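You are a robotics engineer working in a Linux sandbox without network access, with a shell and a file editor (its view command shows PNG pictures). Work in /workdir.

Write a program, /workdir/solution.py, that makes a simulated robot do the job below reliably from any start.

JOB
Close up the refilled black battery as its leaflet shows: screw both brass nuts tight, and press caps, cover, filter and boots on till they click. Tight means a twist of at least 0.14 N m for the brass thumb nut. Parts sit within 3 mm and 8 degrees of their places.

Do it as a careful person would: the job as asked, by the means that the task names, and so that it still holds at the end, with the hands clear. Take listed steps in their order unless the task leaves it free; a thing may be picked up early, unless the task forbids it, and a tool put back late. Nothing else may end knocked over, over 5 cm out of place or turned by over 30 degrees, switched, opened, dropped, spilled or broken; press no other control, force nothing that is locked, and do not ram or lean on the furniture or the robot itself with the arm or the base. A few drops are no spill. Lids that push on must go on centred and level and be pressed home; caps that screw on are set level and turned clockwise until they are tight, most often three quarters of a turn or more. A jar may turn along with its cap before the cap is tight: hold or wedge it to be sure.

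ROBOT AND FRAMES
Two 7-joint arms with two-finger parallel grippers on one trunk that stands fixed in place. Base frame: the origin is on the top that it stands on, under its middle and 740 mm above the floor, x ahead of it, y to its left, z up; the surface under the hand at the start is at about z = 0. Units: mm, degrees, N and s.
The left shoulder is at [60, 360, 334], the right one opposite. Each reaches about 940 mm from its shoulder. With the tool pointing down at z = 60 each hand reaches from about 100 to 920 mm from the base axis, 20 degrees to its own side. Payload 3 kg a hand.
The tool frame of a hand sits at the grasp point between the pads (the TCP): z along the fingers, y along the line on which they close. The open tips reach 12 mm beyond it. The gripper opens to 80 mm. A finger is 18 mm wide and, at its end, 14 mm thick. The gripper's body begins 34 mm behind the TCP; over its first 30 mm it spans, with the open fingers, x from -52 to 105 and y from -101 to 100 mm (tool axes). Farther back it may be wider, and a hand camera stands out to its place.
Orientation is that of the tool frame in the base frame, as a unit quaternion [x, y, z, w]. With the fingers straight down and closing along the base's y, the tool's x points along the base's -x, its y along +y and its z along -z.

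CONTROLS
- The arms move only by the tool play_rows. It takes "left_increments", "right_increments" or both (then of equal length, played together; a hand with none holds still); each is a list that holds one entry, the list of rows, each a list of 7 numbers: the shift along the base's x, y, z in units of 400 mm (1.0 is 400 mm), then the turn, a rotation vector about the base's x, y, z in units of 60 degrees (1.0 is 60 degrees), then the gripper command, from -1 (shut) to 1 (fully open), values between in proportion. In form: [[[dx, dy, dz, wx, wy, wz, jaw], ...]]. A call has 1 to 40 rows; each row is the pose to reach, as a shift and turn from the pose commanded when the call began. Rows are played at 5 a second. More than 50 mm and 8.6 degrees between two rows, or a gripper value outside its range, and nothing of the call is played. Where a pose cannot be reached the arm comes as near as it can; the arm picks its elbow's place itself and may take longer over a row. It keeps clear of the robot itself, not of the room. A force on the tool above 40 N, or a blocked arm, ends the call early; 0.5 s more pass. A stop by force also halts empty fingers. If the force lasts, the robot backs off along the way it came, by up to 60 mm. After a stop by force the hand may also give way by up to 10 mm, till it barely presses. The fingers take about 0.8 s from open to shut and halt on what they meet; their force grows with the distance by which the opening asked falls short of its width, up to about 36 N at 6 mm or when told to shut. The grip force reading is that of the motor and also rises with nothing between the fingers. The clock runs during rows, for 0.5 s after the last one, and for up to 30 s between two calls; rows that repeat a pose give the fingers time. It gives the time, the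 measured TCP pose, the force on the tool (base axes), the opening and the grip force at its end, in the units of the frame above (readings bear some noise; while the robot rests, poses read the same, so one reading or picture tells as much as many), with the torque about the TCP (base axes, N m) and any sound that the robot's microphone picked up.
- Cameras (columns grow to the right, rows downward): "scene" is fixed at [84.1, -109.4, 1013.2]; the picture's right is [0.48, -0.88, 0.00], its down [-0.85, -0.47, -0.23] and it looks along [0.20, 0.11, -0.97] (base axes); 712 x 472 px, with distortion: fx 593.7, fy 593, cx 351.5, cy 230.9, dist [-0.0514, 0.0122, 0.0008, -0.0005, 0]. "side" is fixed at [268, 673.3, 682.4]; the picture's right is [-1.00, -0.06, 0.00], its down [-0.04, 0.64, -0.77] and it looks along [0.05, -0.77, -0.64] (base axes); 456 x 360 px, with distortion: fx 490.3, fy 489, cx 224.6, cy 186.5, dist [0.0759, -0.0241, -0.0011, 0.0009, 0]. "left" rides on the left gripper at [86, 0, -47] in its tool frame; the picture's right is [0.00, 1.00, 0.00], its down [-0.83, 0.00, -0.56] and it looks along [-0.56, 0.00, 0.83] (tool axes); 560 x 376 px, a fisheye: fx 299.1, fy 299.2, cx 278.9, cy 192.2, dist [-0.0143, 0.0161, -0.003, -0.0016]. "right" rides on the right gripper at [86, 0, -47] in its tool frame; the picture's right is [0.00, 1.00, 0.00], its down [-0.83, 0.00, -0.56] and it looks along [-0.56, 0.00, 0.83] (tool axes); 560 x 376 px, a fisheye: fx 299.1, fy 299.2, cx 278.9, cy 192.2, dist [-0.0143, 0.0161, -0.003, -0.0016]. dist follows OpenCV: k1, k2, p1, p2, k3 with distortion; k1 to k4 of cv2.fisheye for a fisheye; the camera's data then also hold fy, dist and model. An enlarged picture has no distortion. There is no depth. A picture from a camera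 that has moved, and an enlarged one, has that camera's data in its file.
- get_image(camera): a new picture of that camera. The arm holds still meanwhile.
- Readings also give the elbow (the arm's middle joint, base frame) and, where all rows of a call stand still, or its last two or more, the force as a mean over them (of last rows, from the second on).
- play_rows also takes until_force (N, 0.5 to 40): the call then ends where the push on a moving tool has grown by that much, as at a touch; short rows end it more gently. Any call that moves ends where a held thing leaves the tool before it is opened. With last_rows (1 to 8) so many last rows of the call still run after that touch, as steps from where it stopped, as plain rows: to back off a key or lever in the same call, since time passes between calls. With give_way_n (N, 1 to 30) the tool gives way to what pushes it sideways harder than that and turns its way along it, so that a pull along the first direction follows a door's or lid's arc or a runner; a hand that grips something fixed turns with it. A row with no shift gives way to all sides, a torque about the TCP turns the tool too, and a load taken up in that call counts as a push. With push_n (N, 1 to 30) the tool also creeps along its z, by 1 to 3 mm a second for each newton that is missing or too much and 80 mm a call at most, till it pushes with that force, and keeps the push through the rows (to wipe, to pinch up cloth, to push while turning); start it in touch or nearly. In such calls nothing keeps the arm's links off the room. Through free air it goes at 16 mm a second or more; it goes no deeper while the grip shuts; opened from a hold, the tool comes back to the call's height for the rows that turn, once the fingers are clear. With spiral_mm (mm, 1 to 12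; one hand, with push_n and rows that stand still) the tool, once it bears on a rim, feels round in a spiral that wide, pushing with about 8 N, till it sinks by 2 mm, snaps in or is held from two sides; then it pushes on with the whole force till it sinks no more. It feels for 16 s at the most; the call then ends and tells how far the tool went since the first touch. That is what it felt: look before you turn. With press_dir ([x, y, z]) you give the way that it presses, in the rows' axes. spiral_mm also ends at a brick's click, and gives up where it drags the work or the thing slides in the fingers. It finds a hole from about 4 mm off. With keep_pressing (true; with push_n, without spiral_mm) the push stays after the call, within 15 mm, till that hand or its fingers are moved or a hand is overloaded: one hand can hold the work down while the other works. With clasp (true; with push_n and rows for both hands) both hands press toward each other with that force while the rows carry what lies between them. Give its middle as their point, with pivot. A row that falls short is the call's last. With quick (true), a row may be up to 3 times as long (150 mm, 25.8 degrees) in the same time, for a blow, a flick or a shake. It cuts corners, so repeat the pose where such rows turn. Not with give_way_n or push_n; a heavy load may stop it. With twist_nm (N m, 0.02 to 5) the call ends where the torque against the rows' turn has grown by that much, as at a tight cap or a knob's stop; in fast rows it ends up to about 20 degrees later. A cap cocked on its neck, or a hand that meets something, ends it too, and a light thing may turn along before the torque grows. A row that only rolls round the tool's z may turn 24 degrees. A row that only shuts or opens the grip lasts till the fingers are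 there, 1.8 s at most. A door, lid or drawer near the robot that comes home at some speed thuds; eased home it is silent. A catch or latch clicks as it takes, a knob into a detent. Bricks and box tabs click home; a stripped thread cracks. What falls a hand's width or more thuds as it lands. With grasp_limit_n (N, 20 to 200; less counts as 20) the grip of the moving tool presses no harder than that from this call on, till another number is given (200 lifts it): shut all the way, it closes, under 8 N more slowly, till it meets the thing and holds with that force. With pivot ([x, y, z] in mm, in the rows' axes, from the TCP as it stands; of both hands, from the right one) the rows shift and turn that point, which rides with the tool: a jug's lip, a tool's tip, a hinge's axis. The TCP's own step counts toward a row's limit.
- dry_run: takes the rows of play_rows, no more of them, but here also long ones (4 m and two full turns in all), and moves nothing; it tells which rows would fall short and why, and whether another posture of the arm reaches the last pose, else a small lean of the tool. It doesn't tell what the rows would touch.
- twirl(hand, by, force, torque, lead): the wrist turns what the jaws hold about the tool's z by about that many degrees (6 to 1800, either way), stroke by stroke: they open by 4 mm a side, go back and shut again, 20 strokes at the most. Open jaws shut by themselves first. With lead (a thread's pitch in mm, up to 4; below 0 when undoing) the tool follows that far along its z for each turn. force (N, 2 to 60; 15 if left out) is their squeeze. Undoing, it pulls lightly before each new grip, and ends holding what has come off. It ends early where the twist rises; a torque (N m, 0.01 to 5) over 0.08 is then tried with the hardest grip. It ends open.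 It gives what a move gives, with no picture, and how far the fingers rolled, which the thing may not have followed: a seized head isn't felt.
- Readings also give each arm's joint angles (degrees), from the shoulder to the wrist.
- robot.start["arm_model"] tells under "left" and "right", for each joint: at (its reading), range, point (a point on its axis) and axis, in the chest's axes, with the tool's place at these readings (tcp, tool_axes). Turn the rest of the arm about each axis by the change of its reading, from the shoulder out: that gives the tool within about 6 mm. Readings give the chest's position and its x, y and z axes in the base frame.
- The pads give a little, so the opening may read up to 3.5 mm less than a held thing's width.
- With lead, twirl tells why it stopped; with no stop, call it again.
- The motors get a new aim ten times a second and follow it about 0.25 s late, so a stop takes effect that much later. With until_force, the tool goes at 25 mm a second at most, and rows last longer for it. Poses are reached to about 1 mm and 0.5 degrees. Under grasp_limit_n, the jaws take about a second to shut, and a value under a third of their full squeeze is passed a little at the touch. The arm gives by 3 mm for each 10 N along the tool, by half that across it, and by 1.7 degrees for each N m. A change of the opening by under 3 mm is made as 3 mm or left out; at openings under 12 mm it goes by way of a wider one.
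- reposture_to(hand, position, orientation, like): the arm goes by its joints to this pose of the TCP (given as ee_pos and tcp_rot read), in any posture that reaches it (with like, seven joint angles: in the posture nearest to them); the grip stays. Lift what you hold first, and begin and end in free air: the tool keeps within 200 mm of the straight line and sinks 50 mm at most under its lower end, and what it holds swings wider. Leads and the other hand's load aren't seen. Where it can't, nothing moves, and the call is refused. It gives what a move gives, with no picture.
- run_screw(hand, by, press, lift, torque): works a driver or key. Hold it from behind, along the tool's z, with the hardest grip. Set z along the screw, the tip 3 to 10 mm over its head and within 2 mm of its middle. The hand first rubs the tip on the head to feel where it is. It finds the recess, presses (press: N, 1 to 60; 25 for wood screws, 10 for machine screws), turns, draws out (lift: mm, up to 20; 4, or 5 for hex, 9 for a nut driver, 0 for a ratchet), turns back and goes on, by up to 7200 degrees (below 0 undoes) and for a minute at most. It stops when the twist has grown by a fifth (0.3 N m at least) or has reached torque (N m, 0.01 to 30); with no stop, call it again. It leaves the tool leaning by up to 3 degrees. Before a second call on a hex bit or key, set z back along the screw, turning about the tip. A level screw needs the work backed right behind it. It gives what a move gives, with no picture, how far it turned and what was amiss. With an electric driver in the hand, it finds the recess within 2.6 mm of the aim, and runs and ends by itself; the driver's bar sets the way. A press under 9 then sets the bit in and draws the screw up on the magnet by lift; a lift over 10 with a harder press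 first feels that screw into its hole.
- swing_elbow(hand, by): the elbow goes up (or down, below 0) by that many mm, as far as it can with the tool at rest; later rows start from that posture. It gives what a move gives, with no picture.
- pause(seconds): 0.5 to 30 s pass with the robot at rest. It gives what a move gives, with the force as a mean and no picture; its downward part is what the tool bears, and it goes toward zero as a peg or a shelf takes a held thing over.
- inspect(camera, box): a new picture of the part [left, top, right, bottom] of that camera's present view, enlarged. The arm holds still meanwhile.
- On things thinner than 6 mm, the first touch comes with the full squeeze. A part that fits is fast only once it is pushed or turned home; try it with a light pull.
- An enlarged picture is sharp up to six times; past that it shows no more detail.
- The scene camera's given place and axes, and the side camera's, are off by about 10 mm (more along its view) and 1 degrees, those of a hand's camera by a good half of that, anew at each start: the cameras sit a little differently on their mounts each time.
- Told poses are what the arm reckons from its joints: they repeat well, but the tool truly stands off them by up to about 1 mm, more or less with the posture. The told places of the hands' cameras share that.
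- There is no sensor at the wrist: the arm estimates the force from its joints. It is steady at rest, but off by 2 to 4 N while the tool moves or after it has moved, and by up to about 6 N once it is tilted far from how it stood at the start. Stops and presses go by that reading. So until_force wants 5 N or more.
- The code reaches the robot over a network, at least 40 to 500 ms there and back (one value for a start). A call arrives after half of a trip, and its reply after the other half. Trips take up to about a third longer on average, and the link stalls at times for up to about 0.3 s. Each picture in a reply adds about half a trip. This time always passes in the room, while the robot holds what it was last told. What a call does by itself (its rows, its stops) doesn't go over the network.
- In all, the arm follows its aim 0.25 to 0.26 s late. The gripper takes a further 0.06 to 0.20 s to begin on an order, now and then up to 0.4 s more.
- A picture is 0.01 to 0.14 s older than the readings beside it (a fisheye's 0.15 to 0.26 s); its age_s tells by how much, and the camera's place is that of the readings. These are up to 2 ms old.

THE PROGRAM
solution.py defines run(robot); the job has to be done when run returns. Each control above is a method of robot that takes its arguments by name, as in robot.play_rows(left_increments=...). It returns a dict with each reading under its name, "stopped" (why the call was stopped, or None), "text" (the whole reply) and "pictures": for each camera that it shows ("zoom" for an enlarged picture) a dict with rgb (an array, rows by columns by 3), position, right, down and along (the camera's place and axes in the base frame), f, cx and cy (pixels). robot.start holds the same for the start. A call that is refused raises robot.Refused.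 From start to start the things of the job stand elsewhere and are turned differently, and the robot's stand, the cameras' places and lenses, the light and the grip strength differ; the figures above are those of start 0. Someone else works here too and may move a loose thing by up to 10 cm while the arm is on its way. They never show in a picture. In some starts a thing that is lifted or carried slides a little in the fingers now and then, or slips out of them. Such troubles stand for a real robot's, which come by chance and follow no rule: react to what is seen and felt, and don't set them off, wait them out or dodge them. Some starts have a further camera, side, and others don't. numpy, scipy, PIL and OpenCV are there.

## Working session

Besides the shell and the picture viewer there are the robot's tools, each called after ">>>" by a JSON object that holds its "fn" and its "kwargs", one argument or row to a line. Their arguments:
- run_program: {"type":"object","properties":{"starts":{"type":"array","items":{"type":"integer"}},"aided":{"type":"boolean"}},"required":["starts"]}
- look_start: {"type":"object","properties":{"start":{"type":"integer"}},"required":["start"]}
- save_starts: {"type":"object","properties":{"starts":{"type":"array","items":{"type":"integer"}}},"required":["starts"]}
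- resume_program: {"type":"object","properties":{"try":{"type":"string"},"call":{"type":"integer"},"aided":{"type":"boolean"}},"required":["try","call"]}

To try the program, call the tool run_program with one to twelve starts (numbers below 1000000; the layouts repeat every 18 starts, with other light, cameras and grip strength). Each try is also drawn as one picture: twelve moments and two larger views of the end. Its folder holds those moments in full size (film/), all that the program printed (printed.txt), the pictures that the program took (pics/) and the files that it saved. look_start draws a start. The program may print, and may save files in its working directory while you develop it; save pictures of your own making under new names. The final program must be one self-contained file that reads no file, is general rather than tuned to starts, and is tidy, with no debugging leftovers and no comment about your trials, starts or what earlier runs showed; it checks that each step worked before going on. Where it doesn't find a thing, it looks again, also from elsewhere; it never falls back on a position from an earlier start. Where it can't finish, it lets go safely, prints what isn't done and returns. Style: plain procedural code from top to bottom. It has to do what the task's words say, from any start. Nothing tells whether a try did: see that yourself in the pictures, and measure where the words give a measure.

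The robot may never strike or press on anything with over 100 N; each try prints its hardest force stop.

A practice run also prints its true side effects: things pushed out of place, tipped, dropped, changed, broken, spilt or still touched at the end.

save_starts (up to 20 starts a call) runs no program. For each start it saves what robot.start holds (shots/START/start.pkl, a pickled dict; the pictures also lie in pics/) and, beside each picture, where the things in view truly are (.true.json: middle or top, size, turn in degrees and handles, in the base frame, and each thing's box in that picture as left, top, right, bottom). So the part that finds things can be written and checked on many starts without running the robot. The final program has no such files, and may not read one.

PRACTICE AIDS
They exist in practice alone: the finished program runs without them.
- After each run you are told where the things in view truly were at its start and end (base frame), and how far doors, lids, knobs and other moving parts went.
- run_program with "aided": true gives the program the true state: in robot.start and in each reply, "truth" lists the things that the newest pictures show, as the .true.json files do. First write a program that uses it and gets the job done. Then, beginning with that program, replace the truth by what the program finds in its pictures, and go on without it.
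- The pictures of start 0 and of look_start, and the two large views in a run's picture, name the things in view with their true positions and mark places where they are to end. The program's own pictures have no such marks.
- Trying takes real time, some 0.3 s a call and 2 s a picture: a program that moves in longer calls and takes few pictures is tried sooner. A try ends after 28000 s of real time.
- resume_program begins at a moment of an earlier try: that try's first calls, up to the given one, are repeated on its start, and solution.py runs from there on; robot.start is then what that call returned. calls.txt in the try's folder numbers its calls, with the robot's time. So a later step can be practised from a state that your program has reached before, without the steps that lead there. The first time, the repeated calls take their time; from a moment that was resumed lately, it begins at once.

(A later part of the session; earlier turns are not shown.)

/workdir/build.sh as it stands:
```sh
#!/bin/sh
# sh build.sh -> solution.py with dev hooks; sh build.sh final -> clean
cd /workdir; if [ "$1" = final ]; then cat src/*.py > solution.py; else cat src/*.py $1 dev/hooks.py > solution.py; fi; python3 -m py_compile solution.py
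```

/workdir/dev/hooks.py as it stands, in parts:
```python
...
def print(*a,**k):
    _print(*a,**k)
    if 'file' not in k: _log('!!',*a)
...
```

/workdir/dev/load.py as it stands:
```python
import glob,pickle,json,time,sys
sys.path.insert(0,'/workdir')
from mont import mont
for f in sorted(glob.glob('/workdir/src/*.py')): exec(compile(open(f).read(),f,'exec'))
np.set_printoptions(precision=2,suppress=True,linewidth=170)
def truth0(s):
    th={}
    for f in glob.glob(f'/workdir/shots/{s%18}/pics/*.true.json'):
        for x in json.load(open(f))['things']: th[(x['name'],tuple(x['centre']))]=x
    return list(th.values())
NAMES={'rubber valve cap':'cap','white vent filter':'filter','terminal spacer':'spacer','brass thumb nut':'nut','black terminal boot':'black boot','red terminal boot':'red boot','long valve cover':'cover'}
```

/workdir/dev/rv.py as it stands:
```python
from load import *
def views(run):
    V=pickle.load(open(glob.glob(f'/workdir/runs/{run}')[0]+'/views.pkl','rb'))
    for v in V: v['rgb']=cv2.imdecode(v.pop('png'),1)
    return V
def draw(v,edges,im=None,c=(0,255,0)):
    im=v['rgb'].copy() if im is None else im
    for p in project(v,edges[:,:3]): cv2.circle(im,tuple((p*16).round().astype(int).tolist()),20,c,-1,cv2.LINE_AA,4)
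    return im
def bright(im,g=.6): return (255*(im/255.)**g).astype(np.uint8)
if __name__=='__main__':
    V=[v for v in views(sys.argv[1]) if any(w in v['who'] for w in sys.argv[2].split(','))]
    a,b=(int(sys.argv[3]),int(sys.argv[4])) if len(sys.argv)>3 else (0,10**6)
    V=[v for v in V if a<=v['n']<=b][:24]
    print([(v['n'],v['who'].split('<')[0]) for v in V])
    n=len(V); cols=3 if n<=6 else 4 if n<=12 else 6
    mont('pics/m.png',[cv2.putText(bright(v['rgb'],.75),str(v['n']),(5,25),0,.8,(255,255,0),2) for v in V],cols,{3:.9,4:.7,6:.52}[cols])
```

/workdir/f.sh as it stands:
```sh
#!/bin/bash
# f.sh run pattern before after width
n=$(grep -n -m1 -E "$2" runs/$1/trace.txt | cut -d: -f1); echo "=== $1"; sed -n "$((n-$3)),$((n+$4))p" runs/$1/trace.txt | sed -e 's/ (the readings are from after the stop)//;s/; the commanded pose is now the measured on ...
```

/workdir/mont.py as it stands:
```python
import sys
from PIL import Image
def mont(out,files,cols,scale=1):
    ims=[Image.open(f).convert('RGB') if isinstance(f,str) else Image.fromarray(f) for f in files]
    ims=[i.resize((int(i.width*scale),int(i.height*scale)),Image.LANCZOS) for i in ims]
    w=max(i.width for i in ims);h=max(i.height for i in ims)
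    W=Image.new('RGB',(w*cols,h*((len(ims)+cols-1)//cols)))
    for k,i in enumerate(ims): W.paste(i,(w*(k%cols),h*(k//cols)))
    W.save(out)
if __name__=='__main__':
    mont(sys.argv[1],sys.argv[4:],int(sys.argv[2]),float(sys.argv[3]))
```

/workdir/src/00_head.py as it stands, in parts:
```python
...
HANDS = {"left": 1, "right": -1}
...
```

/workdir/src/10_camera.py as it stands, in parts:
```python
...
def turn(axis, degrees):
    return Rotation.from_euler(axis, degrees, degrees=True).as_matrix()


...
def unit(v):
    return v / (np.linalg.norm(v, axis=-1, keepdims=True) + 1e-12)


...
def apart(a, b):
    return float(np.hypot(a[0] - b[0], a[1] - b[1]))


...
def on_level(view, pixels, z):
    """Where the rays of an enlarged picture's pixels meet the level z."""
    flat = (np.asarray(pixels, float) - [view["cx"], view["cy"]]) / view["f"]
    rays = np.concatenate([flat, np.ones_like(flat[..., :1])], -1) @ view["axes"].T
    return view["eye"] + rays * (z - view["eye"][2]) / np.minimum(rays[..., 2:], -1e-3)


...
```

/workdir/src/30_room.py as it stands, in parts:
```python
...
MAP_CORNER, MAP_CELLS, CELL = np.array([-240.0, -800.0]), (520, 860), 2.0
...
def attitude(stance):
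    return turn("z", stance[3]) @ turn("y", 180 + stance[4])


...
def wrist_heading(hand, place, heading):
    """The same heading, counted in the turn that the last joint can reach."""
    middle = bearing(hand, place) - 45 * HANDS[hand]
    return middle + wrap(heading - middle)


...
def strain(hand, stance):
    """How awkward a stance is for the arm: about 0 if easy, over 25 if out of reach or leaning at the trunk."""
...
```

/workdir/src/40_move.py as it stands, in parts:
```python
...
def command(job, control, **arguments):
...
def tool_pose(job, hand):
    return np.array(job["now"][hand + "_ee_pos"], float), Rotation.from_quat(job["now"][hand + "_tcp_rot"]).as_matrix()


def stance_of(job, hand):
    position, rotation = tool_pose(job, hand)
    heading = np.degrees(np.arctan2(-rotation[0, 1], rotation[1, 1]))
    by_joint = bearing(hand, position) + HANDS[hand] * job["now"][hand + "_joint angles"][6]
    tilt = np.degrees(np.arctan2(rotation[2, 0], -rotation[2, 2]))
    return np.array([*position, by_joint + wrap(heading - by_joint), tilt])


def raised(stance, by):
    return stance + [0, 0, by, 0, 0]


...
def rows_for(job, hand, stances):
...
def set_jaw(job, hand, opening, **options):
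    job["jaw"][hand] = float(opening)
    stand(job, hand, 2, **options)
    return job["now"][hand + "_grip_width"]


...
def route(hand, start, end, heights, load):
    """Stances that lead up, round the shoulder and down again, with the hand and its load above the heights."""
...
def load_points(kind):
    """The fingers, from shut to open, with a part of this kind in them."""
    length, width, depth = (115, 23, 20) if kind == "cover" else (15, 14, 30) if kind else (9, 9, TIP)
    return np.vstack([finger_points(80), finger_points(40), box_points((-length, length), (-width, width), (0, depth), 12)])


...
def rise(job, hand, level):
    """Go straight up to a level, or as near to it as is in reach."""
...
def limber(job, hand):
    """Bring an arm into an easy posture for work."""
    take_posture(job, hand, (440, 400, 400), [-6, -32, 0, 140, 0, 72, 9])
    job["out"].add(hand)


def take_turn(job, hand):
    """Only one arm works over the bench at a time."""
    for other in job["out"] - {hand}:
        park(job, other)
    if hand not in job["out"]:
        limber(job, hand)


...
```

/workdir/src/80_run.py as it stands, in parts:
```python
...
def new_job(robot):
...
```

View /workdir/pics/m.png

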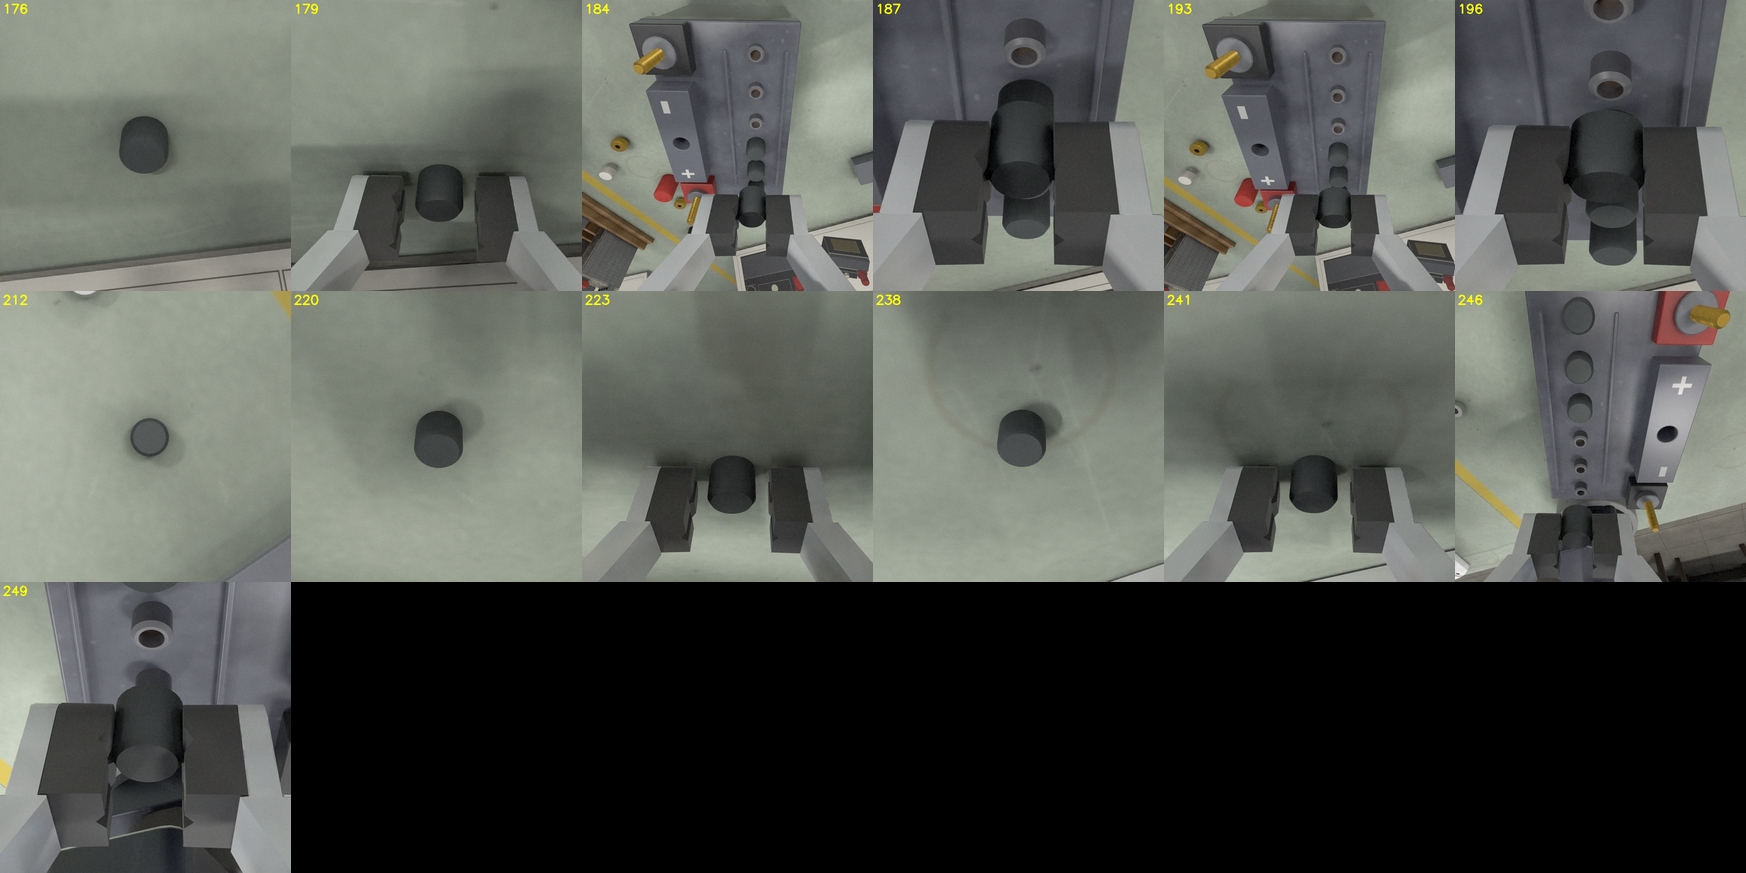

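```bash
cd /workdir && ./f.sh 021_start20 "slipped" 5 0 130; ./f.sh 021_start31 "other way round" 15 0 130;  ./f.sh 021_start31 "slipped" 11 0 130; cd dev; python3 - <<'E'
from rv import *
for r in ('021_start20','021_start31'):
    V=[v for v in views(r) if 'examine' in v['who']]
    print([(v['n'],on_level(v,np.array([280,280.]),8)[:2].round().tolist()) for v in V][:16])
E
```

```text
=== 021_start20
222 377.1 lower<pick_up  l [249.6,51.1,14.8] F [-0.3,0.3,0.1] w 22.9 0.0  
  sight cap [249.6  50.6] 0.93
224 379.0 pick_up  l [249.6,51.2,14.8] F [-0.4,0.3,-0.1] w 12.7 3.1  
225 380.8 pick_up  l [249.8,51.5,84.4] F [-0.6,-0.6,-0.6] w 12.7 3.3  
227 382.8 go_over_seat<bring_in  l [233.3,34.1,148.4] F [0.8,0.1,-0.6] w 11.8 0.0  heard: thud | stopped in row 5: the held thing 
!! cap: the cap slipped out of the fingers
=== 021_start31
241   dry l (row 5: meet the robot's body; short by 41.0 mm and 8.0 degrees; NOPOSTURE; it does with the tool turned by
242   dry l (row 7: joint 4 at its end (1 is at the shoulder); short by 55.0 mm and 0.0 degrees; NOPOSTURE; it does with the tool 
244 339.2 take_posture<limber  l [440.4,399.7,400.7] F [-0.8,-1.4,-1.3] w 80.1 0.1  
245 340.0 take_posture<limber reposture_to l [440.0,399.8,399.7] F [-1.2,-1.6,-1.6] w 80.1 0.0  
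246   dry l (row 7: meet the robot's body; short by 22.0 mm and 0.0 degrees; OTHERPOSTURE)
247   dry l (row 7: meet the robot's body; short by 35.0 mm and 0.0 degrees; OTHERPOSTURE)
248   dry l (row 7: meet the robot's body; short by 32.0 mm and 0.0 degrees; NOPOSTURE; it does with the tool turned by [-13.
249   dry l (row 7: meet the robot's body; short by 22.0 mm and 0.0 degrees; OTHERPOSTURE)
250   dry l (row 7: meet the robot's body; short by 35.0 mm and 0.0 degrees; NOPOSTURE; it does with the tool turned by [-15.
251   dry l (row 7: meet the robot's body; short by 35.0 mm and 0.0 degrees; NOPOSTURE; it does with the tool turned by [-12.
252   dry l (row 7: joint 4 at its end (1 is at the shoulder); short by 55.0 mm and 0.0 degrees; NOPOSTURE; it does with the tool 
  chose None
254 347.8 move_part  l [370.2,172.1,86.5] F [0.6,-0.9,1.2] w 80.1 0.0  
  chose (-11.5,'left',[371.0,172.0,16.0,-114.0,-26.0],[76,8,-48,156,65,35,-145])
255 349.3 pick_up<move_part  l [370.2,172.2,86.4] F [0.5,-0.9,1.2] w 22.8 0.1  
!! cap: the cap lies the other way round
=== 021_start31
335 470.4 take_posture<limber reposture_to l [440.2,400.5,399.7] F [0.0,-0.3,1.1] w 0.0 31.3  
337 476.0 fetch  l [173.8,19.2,84.9] F [-0.7,-0.5,0.1] w 0.0 31.0  
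  chose (0.1,'left',[174.0,20.0,15.0,-114.0,0.0],[44,4,26,163,-7,14,-38])
338 477.4 pick_up  l [173.8,19.2,84.8] F [-0.8,-0.5,0.2] w 23.0 0.1  
  sight cap [174.   20.3] 0.88
340 481.3 lower<pick_up  l [174.5,20.0,24.0] F [-0.7,-2.5,0.8] w 23.0 0.1  
341 483.0 lower<pick_up  l [174.3,20.4,15.0] F [-0.3,-1.1,0.7] w 23.0 0.1  
  sight cap [173.9  19.9] 0.91
343 484.6 pick_up  l [174.2,20.3,15.0] F [-1.1,-1.6,-1.0] w 12.8 3.1  
344 486.1 pick_up  l [173.7,20.0,84.3] F [-1.2,-2.2,-1.5] w 12.8 2.7  
346 488.6 go_over_seat<bring_in  l [238.0,-32.6,163.1] F [-2.1,-2.2,-1.1] w 12.1 0.0  heard: thud | stopped in row 9: the held thi
!! cap: the cap slipped out of the fingers
[(172, [404.0, -36.0]), (212, [249.0, 52.0]), (287, [324.0, -188.0]), (443, [207.0, 229.0])]
[(236, [369.0, 170.0]), (331, [174.0, 17.0]), (354, [82.0, -49.0])]
```

```bash
cd /workdir && for f in $(grep -l "slipped out" runs/*/trace.txt); do echo $f; grep -m1 -B5 "slipped out" $f | grep -E "^[0-9]+ [0-9.]+ " | tail -3 | sed -e 's/ F .* w / w /' | cut -c1-110; done
```

```text
runs/016_start22/trace.txt
120 227.2 pick_up<fetch  l [396.9, -0.1, 96.7] w 12.0 0.0  stopped in row 6 (left hand): the held thing left t
121 228.9 recover  l [396.7, 0.6, 170.3] w 12.0 0.1  
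123 231.1 measure_hold<recover  l [396.6, 0.6, 170.1] w 0.0 29.7  
runs/016_start26/trace.txt
93 115.1 pick_up<fetch  r [213.3, 103.4, 17.3] w 12.9 2.0  
94 116.9 pick_up<fetch  r [213.0, 103.2, 96.8] w 12.0 0.0  
96 118.4 measure_hold<pick_up  r [213.0, 103.2, 96.7] w 0.0 22.5  
runs/016_start34/trace.txt
214 300.0 put_down<fetch  r [333.8, 138.1, 148.1] w 12.1 0.1  heard: thud | stopped in row 6 (right hand): the
215 301.2 recover  r [333.9, 138.0, 170.7] w 12.1 0.2  
217 302.6 measure_hold<recover  r [333.8, 138.0, 170.5] w 0.0 30.0  
runs/018_start12/trace.txt
147 244.1 pick_up  r [159.9, 26.6, 85.9] w 12.9 2.4  
149 250.5 put_down  r [180.2, 205.0, 50.6] w 12.9 2.0  
150 252.8 put_down  r [180.2, 205.5, 23.5] w 12.0 0.1  stopped in row 8 (right hand): the held thing left the 
runs/021_start19/trace.txt
75 112.2 lower<pick_up  l [439.8, 116.6, 15.0] w 23.2 0.1  head pan, tilt: [-1.2, 68.0]
77 114.4 pick_up<fetch  l [439.9, 116.6, 15.1] w 13.0 1.8  head pan, tilt: [-1.2, 68.0]
78 116.1 pick_up<fetch  l [440.0, 116.8, 84.4] w 12.0 0.1  head pan, tilt: [-1.2, 68.0]
runs/021_start20/trace.txt
224 379.0 pick_up<fetch  l [249.6, 51.2, 14.8] w 12.7 3.1  
225 380.8 pick_up<fetch  l [249.8, 51.5, 84.4] w 12.7 3.3  
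227 382.8 go_over_seat<bring_in  l [233.3, 34.1, 148.4] w 11.8 0.0  heard: thud | stopped in row 5 (left hand)
runs/021_start31/trace.txt
343 484.6 pick_up<fetch  l [174.2, 20.3, 15.0] w 12.8 3.1  
344 486.1 pick_up<fetch  l [173.7, 20.0, 84.3] w 12.8 2.7  
346 488.6 go_over_seat<bring_in  l [238.0, -32.6, 163.1] w 12.1 0.0  heard: thud | stopped in row 9 (left hand
runs/021_start33/trace.txt
445 755.7 take_posture<limber  r [413.0, -308.8, 349.1] w 0.0 24.7  heard: thud | stopped in row 19 (right han
runs/021_start35/trace.txt
630 1206.4 lower<pick_up  l [413.8, 23.8, 14.2] w 26.8 0.1  
632 1208.4 pick_up<fetch  l [413.8, 23.9, 14.2] w 16.8 38.3  
633 1210.1 pick_up<fetch  l [413.7, 24.2, 84.4] w 0.0 29.5  stopped in row 5 (left hand): the held thing left 
```

```bash
cd /workdir && awk '/== STEP nut True/{f=1} f' runs/021_start34/trace.txt | grep "dry" | sed -e 's/.*dry//' -e 's/the arm would meet the robot.s body//;s/no clear posture reaches the last pose from here//' | head -12 | cut -c1-200; cat dev/x4.py | head -30
```

```text
 l row 4, 5, 6 (row 4: the arm would meet the other arm; short by 95.0 mm and 17.0 degrees; ; it does with the tool turned by [
 l row 3, 4, 5, 6 (row 3: the arm would meet the other arm; short by 13.0 mm and 3.0 degrees; )
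 l row 2, 3, 4, 5, 6 (row 2: the arm would meet the other arm; short by 28.0 mm and 10.0 degrees; )
 l row 3, 4, 5, 6 (row 3: the arm would meet the other arm; short by 43.0 mm and 2.0 degrees; )
 r  row 6, 7 (row 6: ; short by 69.0 mm and 0.0 degrees; ; it does with the tool turned by [
 l row 6, 7 (row 6: ; short by 77.0 mm and 0.0 degrees; ; it does with the tool turned by [-
 l row 6, 7 (row 6: ; short by 6.0 mm and 0.0 degrees; ; it does with the tool turned by [-1
 l row 6, 7 (row 6: ; short by 69.0 mm and 0.0 degrees; ; it does with the tool turned by [-
 l row 6, 7 (row 6: ; short by 74.0 mm and 0.0 degrees; ; it does with the tool turned by [-
 l row 6, 7 (row 6: ; short by 81.0 mm and 0.0 degrees; ; it does with the tool turned by [-
 l row 6, 7 (row 6: ; short by 75.0 mm and 0.0 degrees; ; it does with the tool turned by [-
 r  row 6, 7 (row 6: ; short by 81.0 mm and 0.0 degrees; ; it does with the tool turned by [
def run(robot):
    job=new_job(robot); seed=int(abs(robot.start['left_ee_pos'][0]*10+robot.start['right_ee_pos'][1]*1000)); rng=np.random.default_rng(seed)
    def rest(hand,tuck):
        s=HANDS[hand]; r=np.array([520.,483*s,700,15*s,0])
        rep=command(job,'reposture_to',hand=hand,position=r[:3].tolist(),orientation=Rotation.from_matrix(attitude(r)).as_quat().tolist(),like=[-15-tuck,0,tuck,64,0,116,0])
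        print(hand,rep[hand+'_joint angles'])
    for h in HANDS: rise(job,h,400)
    D=[]
    for hand in HANDS:
        for h in HANDS: rest(h,0 if h==hand else 75)
        s=HANDS[hand]
        for k in range(800):
            z=rng.choice([17,105]); tilt=0 if z>50 or rng.random()<.4 else rng.choice(TILTS)
            at=rng.uniform(-10,300),s*rng.uniform(-520,540)
            if min(apart(at,shoulder(h)) for h in HANDS)<120 or apart(at,(0,0))<70: continue
            st=np.array([*at,z,wrist_heading(hand,at,rng.uniform(0,360)),tilt]); ab=raised(st,80 if z<50 else 55)
            way=route(hand,stance_of(job,hand),ab,np.zeros(MAP_CELLS,np.float32),load_points(None))
            try: t=command(job,'dry_run',**{hand+'_increments':[rows_for(job,hand,way+[st])]})['text']
            except robot.Refused as e: t='refused '+str(e)
            D.append((hand,st,[l for l in t.splitlines() if 'row' in l or 'refused' in l]))
    _pk.dump(D,open('dry.pkl','wb'))
```

```bash
cd /workdir && cat > dev/x4.py <<'E'
def run(robot):
    job=new_job(robot)
    bx=[t for t in robot.start['truth'] if t['name']=='refilled battery'][0]['centre'][0]
    targets={305:[(80,-242,16),(220,342,16)],228:[(165,442,16),(70,220,97)],152:[(73,517,16),(113,197,108)]}[min((305,228,152),key=lambda x:abs(x-bx))]
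    for h in HANDS: rise(job,h,400)
    D=[]
    for hand in HANDS:
        take_turn(job,hand); limber(job,hand)
        p0,r0=tool_pose(job,hand)
        for at,tilt,heading,rl in itertools.product(targets,(0,-26,25,50,70),range(0,360,15),(0,-18,18)):
            if tilt==70 and (rl or at[2]<50): continue
            st=np.array([*at,wrist_heading(hand,at,heading),tilt]); 
            rows=rows_for(job,hand,route(hand,stance_of(job,hand),raised(st,20),np.zeros(MAP_CELLS,np.float32),load_points(None))+[st])
            if rl:
                v=Rotation.from_matrix(turn('z',st[3])@turn('x',rl)@turn('y',180+tilt)@r0.T).as_rotvec(degrees=True)
                v=min((v+l*360*unit(v) for l in (0,-1,1)),key=lambda w:np.linalg.norm(w/60-rows[-1][3:6]))
                rows[-1][3:6]=(v/60).tolist()
            try: t=command(job,'dry_run',**{hand+'_increments':[rows]})['text']
            except robot.Refused as e: t='refused '+str(e)
            D.append((hand,at,tilt,heading,rl,len(rows),[l for l in t.splitlines() if 'row' in l or 'refused' in l]))
    _pk.dump(D,open('dry.pkl','wb'))
E
sh build.sh dev/x4.py
```

```text
(no output)
```

>>> {"fn": "run_program", "kwargs": {
  "starts": [0,1,2],
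  "aided": true
}}

```text
start 0: the program ran to its end; ended at 252 s after 1171 calls; force stops 0; side effects: none; picture: runs/022_start0/film.png
truly, at the start (base frame, mm): refilled battery middle [305.0, 13.0, 58.0], turned 96.0 degrees; terminal spacer middle [248.0, -257.0, 5.0], turned -154.0 degrees; terminal spacer middle [325.0, -209.0, 5.0], turned -71.0 degrees; rubber valve cap middle [385.0, 208.0, 6.0], turned 132.0 degrees; rubber valve cap middle [204.0, 106.0, 6.0], turned -94.0 degrees; rubber valve cap middle [209.0, 1.0, 6.0], turned 18.0 degrees; rubber valve cap middle [216.0, 46.0, 6.0], turned 117.0 degrees; rubber valve cap middle [171.0, 117.0, 6.0], turned -31.0 degrees; rubber valve cap middle [159.0, 184.0, 6.0], turned -177.0 degrees; long valve cover middle [413.0, 69.0, 7.0], turned -100.0 degrees; white vent filter middle [110.0, 26.0, 9.0], turned -26.0 degrees; brass thumb nut middle [284.0, 141.0, 6.0], turned 70.0 degrees; brass thumb nut middle [359.0, -166.0, 6.0], turned -42.0 degrees; red terminal boot middle [171.0, 50.0, 15.0], turned 145.0 degrees; black terminal boot middle [349.0, -257.0, 15.0], turned -1.0 degrees; leaflet middle [589.0, -37.0, 133.0], turned -87.0 degrees
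truly, at the end (base frame, mm): refilled battery middle [305.0, 13.0, 58.0], turned 96.0 degrees; terminal spacer middle [248.0, -257.0, 5.0], turned -154.0 degrees; terminal spacer middle [325.0, -209.0, 5.0], turned -71.0 degrees; rubber valve cap middle [385.0, 208.0, 6.0], turned 132.0 degrees; rubber valve cap middle [204.0, 106.0, 6.0], turned -94.0 degrees; rubber valve cap middle [209.0, 1.0, 6.0], turned 18.0 degrees; rubber valve cap middle [216.0, 46.0, 6.0], turned 117.0 degrees; rubber valve cap middle [171.0, 117.0, 6.0], turned -31.0 degrees; rubber valve cap middle [159.0, 184.0, 6.0], turned -177.0 degrees; long valve cover middle [413.0, 69.0, 7.0], turned -100.0 degrees; white vent filter middle [110.0, 26.0, 9.0], turned -26.0 degrees; brass thumb nut middle [284.0, 141.0, 6.0], turned 70.0 degrees; brass thumb nut middle [359.0, -166.0, 6.0], turned -42.0 degrees; red terminal boot middle [171.0, 50.0, 15.0], turned 145.0 degrees; black terminal boot middle [349.0, -257.0, 15.0], turned -1.0 degrees; plate pack middle [371.0, -378.0, 60.0], turned -90.0 degrees

start 1: the program ran to its end; ended at 337 s after 1219 calls; force stops 0; side effects: none; picture: runs/022_start1/film.png
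truly, at the start (base frame, mm): refilled battery middle [228.0, -80.0, 58.0], turned -85.0 degrees; terminal spacer middle [120.0, -168.0, 5.0], turned -69.0 degrees; terminal spacer middle [91.0, 0.0, 5.0], turned 20.0 degrees; rubber valve cap middle [198.0, 122.0, 6.0], turned -62.0 degrees; rubber valve cap middle [440.0, 117.0, 6.0], turned -37.0 degrees; rubber valve cap middle [307.0, -129.0, 6.0], turned 129.0 degrees; rubber valve cap middle [142.0, 131.0, 6.0], turned 157.0 degrees; rubber valve cap middle [309.0, -69.0, 6.0], turned 167.0 degrees; rubber valve cap middle [60.0, -56.0, 6.0], turned 155.0 degrees; long valve cover middle [319.0, 234.0, 7.0], turned -80.0 degrees; white vent filter middle [259.0, 57.0, 9.0], turned 147.0 degrees; brass thumb nut middle [141.0, -66.0, 6.0], turned 107.0 degrees; brass thumb nut middle [297.0, -205.0, 6.0], turned -123.0 degrees; red terminal boot middle [21.0, -100.0, 15.0], turned 156.0 degrees; black terminal boot middle [334.0, -292.0, 15.0], turned 146.0 degrees; leaflet middle [555.0, -145.0, 133.0], turned -87.0 degrees
truly, at the end (base frame, mm): refilled battery middle [228.0, -80.0, 58.0], turned -85.0 degrees; terminal spacer middle [120.0, -168.0, 5.0], turned -69.0 degrees; terminal spacer middle [91.0, 0.0, 5.0], turned 20.0 degrees; rubber valve cap middle [198.0, 122.0, 6.0], turned -62.0 degrees; rubber valve cap middle [440.0, 117.0, 6.0], turned -37.0 degrees; rubber valve cap middle [307.0, -129.0, 6.0], turned 129.0 degrees; rubber valve cap middle [142.0, 131.0, 6.0], turned 157.0 degrees; rubber valve cap middle [309.0, -69.0, 6.0], turned 167.0 degrees; rubber valve cap middle [60.0, -56.0, 6.0], turned 155.0 degrees; long valve cover middle [319.0, 234.0, 7.0], turned -80.0 degrees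; white vent filter middle [259.0, 57.0, 9.0], turned 147.0 degrees; brass thumb nut middle [141.0, -66.0, 6.0], turned 107.0 degrees; brass thumb nut middle [297.0, -205.0, 6.0], turned -123.0 degrees; red terminal boot middle [21.0, -100.0, 15.0], turned 156.0 degrees; black terminal boot middle [334.0, -292.0, 15.0], turned 146.0 degrees; plate pack middle [321.0, -428.0, 60.0], turned -90.0 degrees

start 2: the program ran to its end; ended at 287 s after 1219 calls; force stops 0; side effects: none; picture: runs/022_start2/film.png
truly, at the start (base frame, mm): refilled battery middle [152.0, -78.0, 58.0], turned 154.0 degrees; terminal spacer middle [186.0, 66.0, 5.0], turned 163.0 degrees; terminal spacer middle [340.0, -122.0, 5.0], turned -28.0 degrees; rubber valve cap middle [245.0, 35.0, 6.0], turned 8.0 degrees; rubber valve cap middle [226.0, -178.0, 6.0], turned -71.0 degrees; rubber valve cap middle [369.0, -70.0, 6.0], turned 38.0 degrees; rubber valve cap middle [-3.0, -198.0, 6.0], turned 154.0 degrees; rubber valve cap middle [382.0, 16.0, 6.0], turned -52.0 degrees; rubber valve cap middle [355.0, -238.0, 6.0], turned -14.0 degrees; long valve cover middle [331.0, 77.0, 7.0], turned -90.0 degrees; white vent filter middle [186.0, -298.0, 9.0], turned -85.0 degrees; brass thumb nut middle [290.0, -259.0, 6.0], turned 98.0 degrees; brass thumb nut middle [158.0, -250.0, 6.0], turned -143.0 degrees; red terminal boot middle [243.0, -244.0, 15.0], turned 106.0 degrees; black terminal boot middle [375.0, -293.0, 15.0], turned 41.0 degrees; leaflet middle [553.0, -54.0, 133.0], turned -86.0 degrees
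truly, at the end (base frame, mm): refilled battery middle [152.0, -78.0, 58.0], turned 154.0 degrees; terminal spacer middle [186.0, 66.0, 5.0], turned 163.0 degrees; terminal spacer middle [340.0, -122.0, 5.0], turned -28.0 degrees; rubber valve cap middle [245.0, 35.0, 6.0], turned 8.0 degrees; rubber valve cap middle [226.0, -178.0, 6.0], turned -71.0 degrees; rubber valve cap middle [369.0, -70.0, 6.0], turned 38.0 degrees; rubber valve cap middle [-3.0, -198.0, 6.0], turned 154.0 degrees; rubber valve cap middle [382.0, 16.0, 6.0], turned -52.0 degrees; rubber valve cap middle [355.0, -238.0, 6.0], turned -14.0 degrees; long valve cover middle [331.0, 77.0, 7.0], turned -90.0 degrees; white vent filter middle [186.0, -298.0, 9.0], turned -85.0 degrees; brass thumb nut middle [290.0, -259.0, 6.0], turned 98.0 degrees; brass thumb nut middle [158.0, -250.0, 6.0], turned -143.0 degrees; red terminal boot middle [243.0, -244.0, 15.0], turned 106.0 degrees; black terminal boot middle [375.0, -293.0, 15.0], turned 41.0 degrees; plate pack middle [321.0, -416.0, 60.0], turned -90.0 degrees
```

```bash
cd /workdir && cat > dev/t4.py <<'E'
import pickle,glob,re,collections,sys
D=sum((pickle.load(open(f,'rb')) for f in sorted(glob.glob(f'/workdir/runs/{sys.argv[1]}*/dry.pkl'))),[])
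R=collections.defaultdict(str)
for hand,at,tilt,heading,rl,n,t in D:
    t=' '.join(t)
    c='#' if 'every row' in t else 'o' if 'another posture' in t else '.' if 'no clear posture' in t else 'r' if 'refused' in t else '+'
    R[at,hand[0],tilt,rl]+=c
for at in dict.fromkeys(k[0] for k in R):
    print(at)
    for h in 'lr':
        for tilt in (0,-26,25,50,70):
            s=' '.join(R.get((at,h,tilt,rl),'') for rl in (0,-18,18))
            if set(s)-set('. '): print(' ',h,'%3d'%tilt,s)
E
python3 dev/t4.py 022
```

```text
(80, -242, 16)
(220, 342, 16)
  l   0 ..........ooooo......... ...........oooo......o.. ..o......oooo...........
  l -26 .........ooooooo........ .........ooooooo........ ........oooooooo........
  l  25 ...o.................o.. ....................oooo .ooo....................
  l  50 #####...............#### ####o..............o#### #####...............####
  r   0 .........oooooo......... ...........oooo......... ..o.....................
  r -26 ........#####oo......... .........####ooo........ ........#####...........
  r  25 .....................#.. ....................o#oo .ooo....................
  r  50 #...................o### ...................oo### #o..................o###
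(165, 442, 16)
  l -26 ............oooooo...... ..............oooo...... ............ooooo.......
  l  25 ........................ o....................... .....o..................
  l  50 o#####o................. .####................... .#####..................
(70, 220, 97)
  l -26 ........................ ........o............... ....ooo.................
  l  25 ................o....... ................oo...... ....................o...
  l  50 .................####... .................####... ................o.###...
  l  70 ..................###...  
  r -26 ....#####............... .....####............... ....#####...............
  r  25 ................##...... ................##o#.... ...................#o...
  r  50 .................####... .................####... ................o.###...
  r  70 ...................oo...  
(73, 517, 16)
  l   0 ................oooo.... ................oooooo.. ........oo.....ooooo....
  l -26 ..............ooooooo... ..............ooooooooo. ..............ooooooo...
  l  25 ..ooo...o............... ..oooo.................. ......ooooo.............
  l  50 ..########.............. .o########.............. ..########o.............
(113, 197, 108)
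  l   0 ....oooo.o.............. ......ooooooo..oooo..... o.oooooo.............ooo
  l -26 .....oo..o.............. ....o..ooooooo.oo....... o.ooooooo.oo..........oo
  l  25 ..................o#oo.o ..........ooo.ooooo#o.o. oo.oo...........o.o#oooo
  l  50 ...............######### ................######## #..............#.#######
  l  70 #................#######  
  r   0 ....#######.....##...##. .....##############..... ##########.......#...o##
  r -26 ....########............ ....##########ooo....... oo##########..........oo
  r  25 ................######## .........oooo##########. ##ooo...........########
  r  50 ...............o######## ................######## #..............#.#######
  r  70 #................#.oo###  
```

```bash
cd /workdir && cat > dev/x4.py <<'E'
def run(robot):
    job=new_job(robot)
    for h in HANDS: rise(job,h,400)
    for hand in HANDS:
        take_turn(job,hand); limber(job,hand)
        for jaw in (80,27):
            set_jaw(job,hand,jaw)
            for tilt in (35,50):
                out=[]
                for heading in (30,45,60,75,90,105):
                    best=None
                    for y in range(-244,-200,2):
                        at=(80,y,16); st=np.array([*at,wrist_heading(hand,at,heading),tilt])
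                        rows=rows_for(job,hand,route(hand,stance_of(job,hand),raised(st,20),np.zeros(MAP_CELLS,np.float32),load_points(None))+[st])
                        t=command(job,'dry_run',**{hand+'_increments':[rows]})['text']
                        if 'no clear posture' not in t: best=(y,'#' if 'every row' in t else 'o'); break
                    out.append(best)
                print(hand,jaw,tilt,out)
E
sh build.sh dev/x4.py
```

```text
(no output)
```

>>> {"fn": "run_program", "kwargs": {
  "starts": [34],
  "aided": true
}}

```text
start 34: the program ran to its end; ended at 98 s after 679 calls; force stops 0; side effects: none; picture: runs/023_start34/film.png
truly, at the start (base frame, mm): refilled battery middle [292.0, -64.0, 58.0], turned 90.0 degrees; terminal spacer middle [431.0, -211.0, 5.0], turned -168.0 degrees; terminal spacer middle [201.0, -139.0, 5.0], turned -178.0 degrees; rubber valve cap middle [91.0, 160.0, 6.0], turned -95.0 degrees; rubber valve cap middle [237.0, 158.0, 6.0], turned 160.0 degrees; rubber valve cap middle [178.0, 141.0, 6.0], turned 96.0 degrees; rubber valve cap middle [135.0, -107.0, 6.0], turned -125.0 degrees; rubber valve cap middle [179.0, -98.0, 6.0], turned -140.0 degrees; rubber valve cap middle [386.0, 85.0, 6.0], turned 159.0 degrees; long valve cover middle [441.0, 39.0, 7.0], turned 85.0 degrees; white vent filter middle [281.0, -276.0, 9.0], turned 63.0 degrees; brass thumb nut middle [80.0, -242.0, 6.0], turned -173.0 degrees; brass thumb nut middle [309.0, 42.0, 6.0], turned -103.0 degrees; red terminal boot middle [367.0, -183.0, 15.0], turned 121.0 degrees; black terminal boot middle [207.0, -200.0, 15.0], turned -41.0 degrees; leaflet middle [582.0, 460.0, 133.0], turned -90.0 degrees
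truly, at the end (base frame, mm): refilled battery middle [292.0, -64.0, 58.0], turned 90.0 degrees; terminal spacer middle [431.0, -211.0, 5.0], turned -168.0 degrees; terminal spacer middle [201.0, -139.0, 5.0], turned -178.0 degrees; rubber valve cap middle [91.0, 160.0, 6.0], turned -95.0 degrees; rubber valve cap middle [237.0, 158.0, 6.0], turned 160.0 degrees; rubber valve cap middle [178.0, 141.0, 6.0], turned 96.0 degrees; rubber valve cap middle [135.0, -107.0, 6.0], turned -125.0 degrees; rubber valve cap middle [179.0, -98.0, 6.0], turned -140.0 degrees; rubber valve cap middle [386.0, 85.0, 6.0], turned 159.0 degrees; long valve cover middle [441.0, 39.0, 7.0], turned 85.0 degrees; white vent filter middle [281.0, -276.0, 9.0], turned 63.0 degrees; brass thumb nut middle [80.0, -242.0, 6.0], turned -173.0 degrees; brass thumb nut middle [309.0, 42.0, 6.0], turned -103.0 degrees; red terminal boot middle [367.0, -183.0, 15.0], turned 121.0 degrees; black terminal boot middle [207.0, -200.0, 15.0], turned -41.0 degrees; plate pack middle [371.0, -428.0, 60.0], turned -90.0 degrees
left 80 35 [(-208, 'o'), (-214, '#'), (-206, '#'), (-206, '#'), (-206, '#'), (-206, '#')]
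left 80 50 [(-220, 'o'), (-232, 'o'), (-230, '#'), (-232, '#'), (-232, '#'), (-230, '#')]
left 27 35 [(-208, '#'), (-214, '#'), (-206, '#'), (-206, '#'), (-206, '#'), (-206, '#')]
left 27 50 [(-222, '#'), (-232, 'o'), (-230, '#'), (-232, '#'), (-232, '#'), (-230, '#')]
right 80 35 [(-208, 'o'), (-214, 'o'), (-208, 'o'), (-206, '#'), (-206, '#'), (-206, '#')]
right 80 50 [(-220, 'o'), (-232, 'o'), (-230, '#'), (-232, '#'), (-232, '#'), (-230, '#')]
right 27 35 [(-208, 'o'), (-214, 'o'), (-208, 'o'), (-206, '#'), (-206, '#'), (-206, '#')]
right 27 50 [(-222, '#'), (-232, 'o'), (-230, '#'), (-232, '#'), (-232, '#'), (-230, '#')]
```

```bash
cd /workdir && sh build.sh && cd dev && cat > t5.py <<'E'
from load import *
S=[]
for f in glob.glob('/workdir/runs/017*/dry.pkl'):
    for h,st,t in pickle.load(open(f,'rb')): S.append((h,st,' '.join(t)))
for f in glob.glob('/workdir/runs/022*/dry.pkl'):
    for h,at,tilt,hd,rl,n,t in pickle.load(open(f,'rb')):
        if not rl: S.append((h,np.array([*at,wrist_heading(h,at,hd),tilt]),' '.join(t)))
P=np.array([(88,0,-66),(0,70,-70),(0,-70,-70),(0,0,-70),(0,0,-130),(0,0,-200),(0,0,0)])
X=[];Y=[];Z=[]
for h,st,t in S:
    if strain(h,st)>7 or 'refused' in t or apart(st,(0,0))<110: continue
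    p=P@attitude(st).T+st[:3]; d=np.hypot(p[:,0]-60,np.abs(p[:,1])-360)
    X.append([d[0],min(d[1:3]),*d[3:]]); Y.append('no clear' not in t); Z.append((st,'every row' in t))
X=np.array(X);Y=np.array(Y); print(len(Y),Y.mean()); lo=np.percentile(X[Y],[0,.3,1],axis=0); print(lo.round())
c=(X-lo[0]).min(1); E=np.array([z[1] for z in Z])
for a,b in zip((-20,-5,0,5,10,20,40,80),(-5,0,5,10,20,40,80,300)):
    m=(c>=a)&(c<b); print(a,b,m.sum(),Y[m].mean().round(2),E[m].mean().round(2))
E
python3 t5.py
```

```text
1913 0.6602195504443282
[[ 93. 128. 139. 139. 139. 131.]
 [103. 132. 159. 159. 152. 133.]
 [121. 137. 162. 162. 161. 143.]]
-20 -5 114 0.0 0.0
-5 0 31 0.0 0.0
0 5 44 0.39 0.27
5 10 45 0.44 0.4
10 20 66 0.73 0.59
20 40 170 0.84 0.73
40 80 262 0.95 0.86
80 300 803 0.98 0.96
```

```bash
cd /workdir && ./f.sh 021_start18 "passed its limit" 6 2 150; ./f.sh 021_start21 "was blocked" 4 5 130; ./f.sh 021_start29 "was blocked" 2 4 130; ./f.sh 021_start26 "REFUSED" 4 0 130
```

```text
=== 021_start18
386 674.6 bring_in  l [322.7,14.2,131.4] F [2.8,-1.8,0.7] w 43.0 32.5  
   measure_hold<bring_in [ 0.  -0.1  0.4] 0.89
388 677.3 bring_in  l [322.8,14.0,118.2] F [0.5,-1.4,2.2] w 43.0 33.0  
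389 681.9 bring_in  l [322.6,14.0,100.8] F [1.1,-3.0,9.3] w 43.2 32.8  
390 683.3 bring_in  l [322.7,14.0,100.6] F [1.0,-2.5,2.3] w 43.2 33.0  stopped in row 3: TOUCH
391 684.5 set_on  l [322.6,14.0,100.6] F [0.9,-2.3,1.7] w 43.2 32.7  
392 687.3 press  l [322.9,13.9,98.0] F [0.3,0.6,3.4] w 43.2 32.6  heard: snap | stopped in row 11: LIMIT 78 N
393 688.9 let_go  l [323.3,13.4,98.5] F [2.1,0.0,1.2] w 47.2 0.0  
395 690.8   l [323.7,12.9,150.2] F [2.9,-4.0,-1.3] w 47.2 0.1  
=== 021_start21
198 312.1 look_down<look_again  r [183.5,185.5,332.9] F [1.6,-0.4,0.0] w 80.0 0.2  
  battery [215.36 -45.36   0.5  114.04] 0.89 84
  chose None
202   dry r  (row 2: meet the other arm; short by 50.0 mm and 11.0 degrees; OTHERPOSTURE)
204 320.4 move_part  r [183.5,185.5,332.9] F [1.5,-0.4,-0.1] w 80.0 0.1  stopped in row 2: the arm was blocked (arm near the other
!! cap: stopped in row 2: the arm was blocked (arm near the other arm)
206 322.9 look_down<look_again  r [183.5,185.5,332.9] F [1.7,-0.3,0.0] w 80.0 0.1  
  chose (0.9,'right',[183.0,186.0,333.0,48.0,34.0],[49,25,28,87,5,101,30])
  battery [215.39 -45.33   0.51 114.07] 0.98 83
  chose None
=== 021_start29
204 353.4 put_down<move_part  r [175.9,185.0,16.1] F [0.7,-1.7,4.0] w 23.0 0.0  
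206 355.1 put_down<move_part  r [176.2,184.9,95.9] F [1.2,-3.3,0.7] w 23.0 0.1  
208 359.3 look_down<look_again  r [202.2,188.8,243.0] F [1.0,0.1,1.0] w 23.0 0.0  stopped in row 16: the arm was blocked (arm near
!! cap: stopped in row 16: the arm was blocked (arm near the other arm)
210 364.0 fetch  r [174.8,185.8,84.1] F [1.0,-0.2,0.7] w 23.0 0.0  
  chose (0.0,'right',[175.0,186.0,15.0,126.0,0.0],[67,26,11,125,-9,30,-41])
211 365.1 pick_up  r [174.8,185.8,84.2] F [0.8,-0.2,0.6] w 23.0 0.2  
=== 021_start26
120   dry r  (row 5: meet the other arm; short by 39.0 mm and 20.0 degrees; NOPOSTURE; it does with the tool turned by 
121   dry r  (row 5: meet the other arm; short by 23.0 mm and 7.0 degrees; NOPOSTURE; it does with the tool turned by [
122   dry r  (row 5: meet the other arm; short by 10.0 mm and 6.0 degrees; NOPOSTURE; it does with the tool turned by [
124 157.1 take_posture<limber  r [440.0,-399.7,399.4] F [-0.2,-0.8,-0.9] w 12.9 2.4  
REFUSED reposture_to take_posture<limber it found no way there; nothing moved
```

```bash
cd /workdir && cd dev && python3 - <<'E'
from rv import *
V=views('021_start20'); W=[v for v in V if v['n'] in (443,287)]+[v for v in V if 227<v['n']<234 and v['rgb'].shape[0]>400][:1]
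mont('/workdir/pics/m.png',[bright(v['rgb'],.75) for v in W],3,.6)
E
```

```text
(no output)
```

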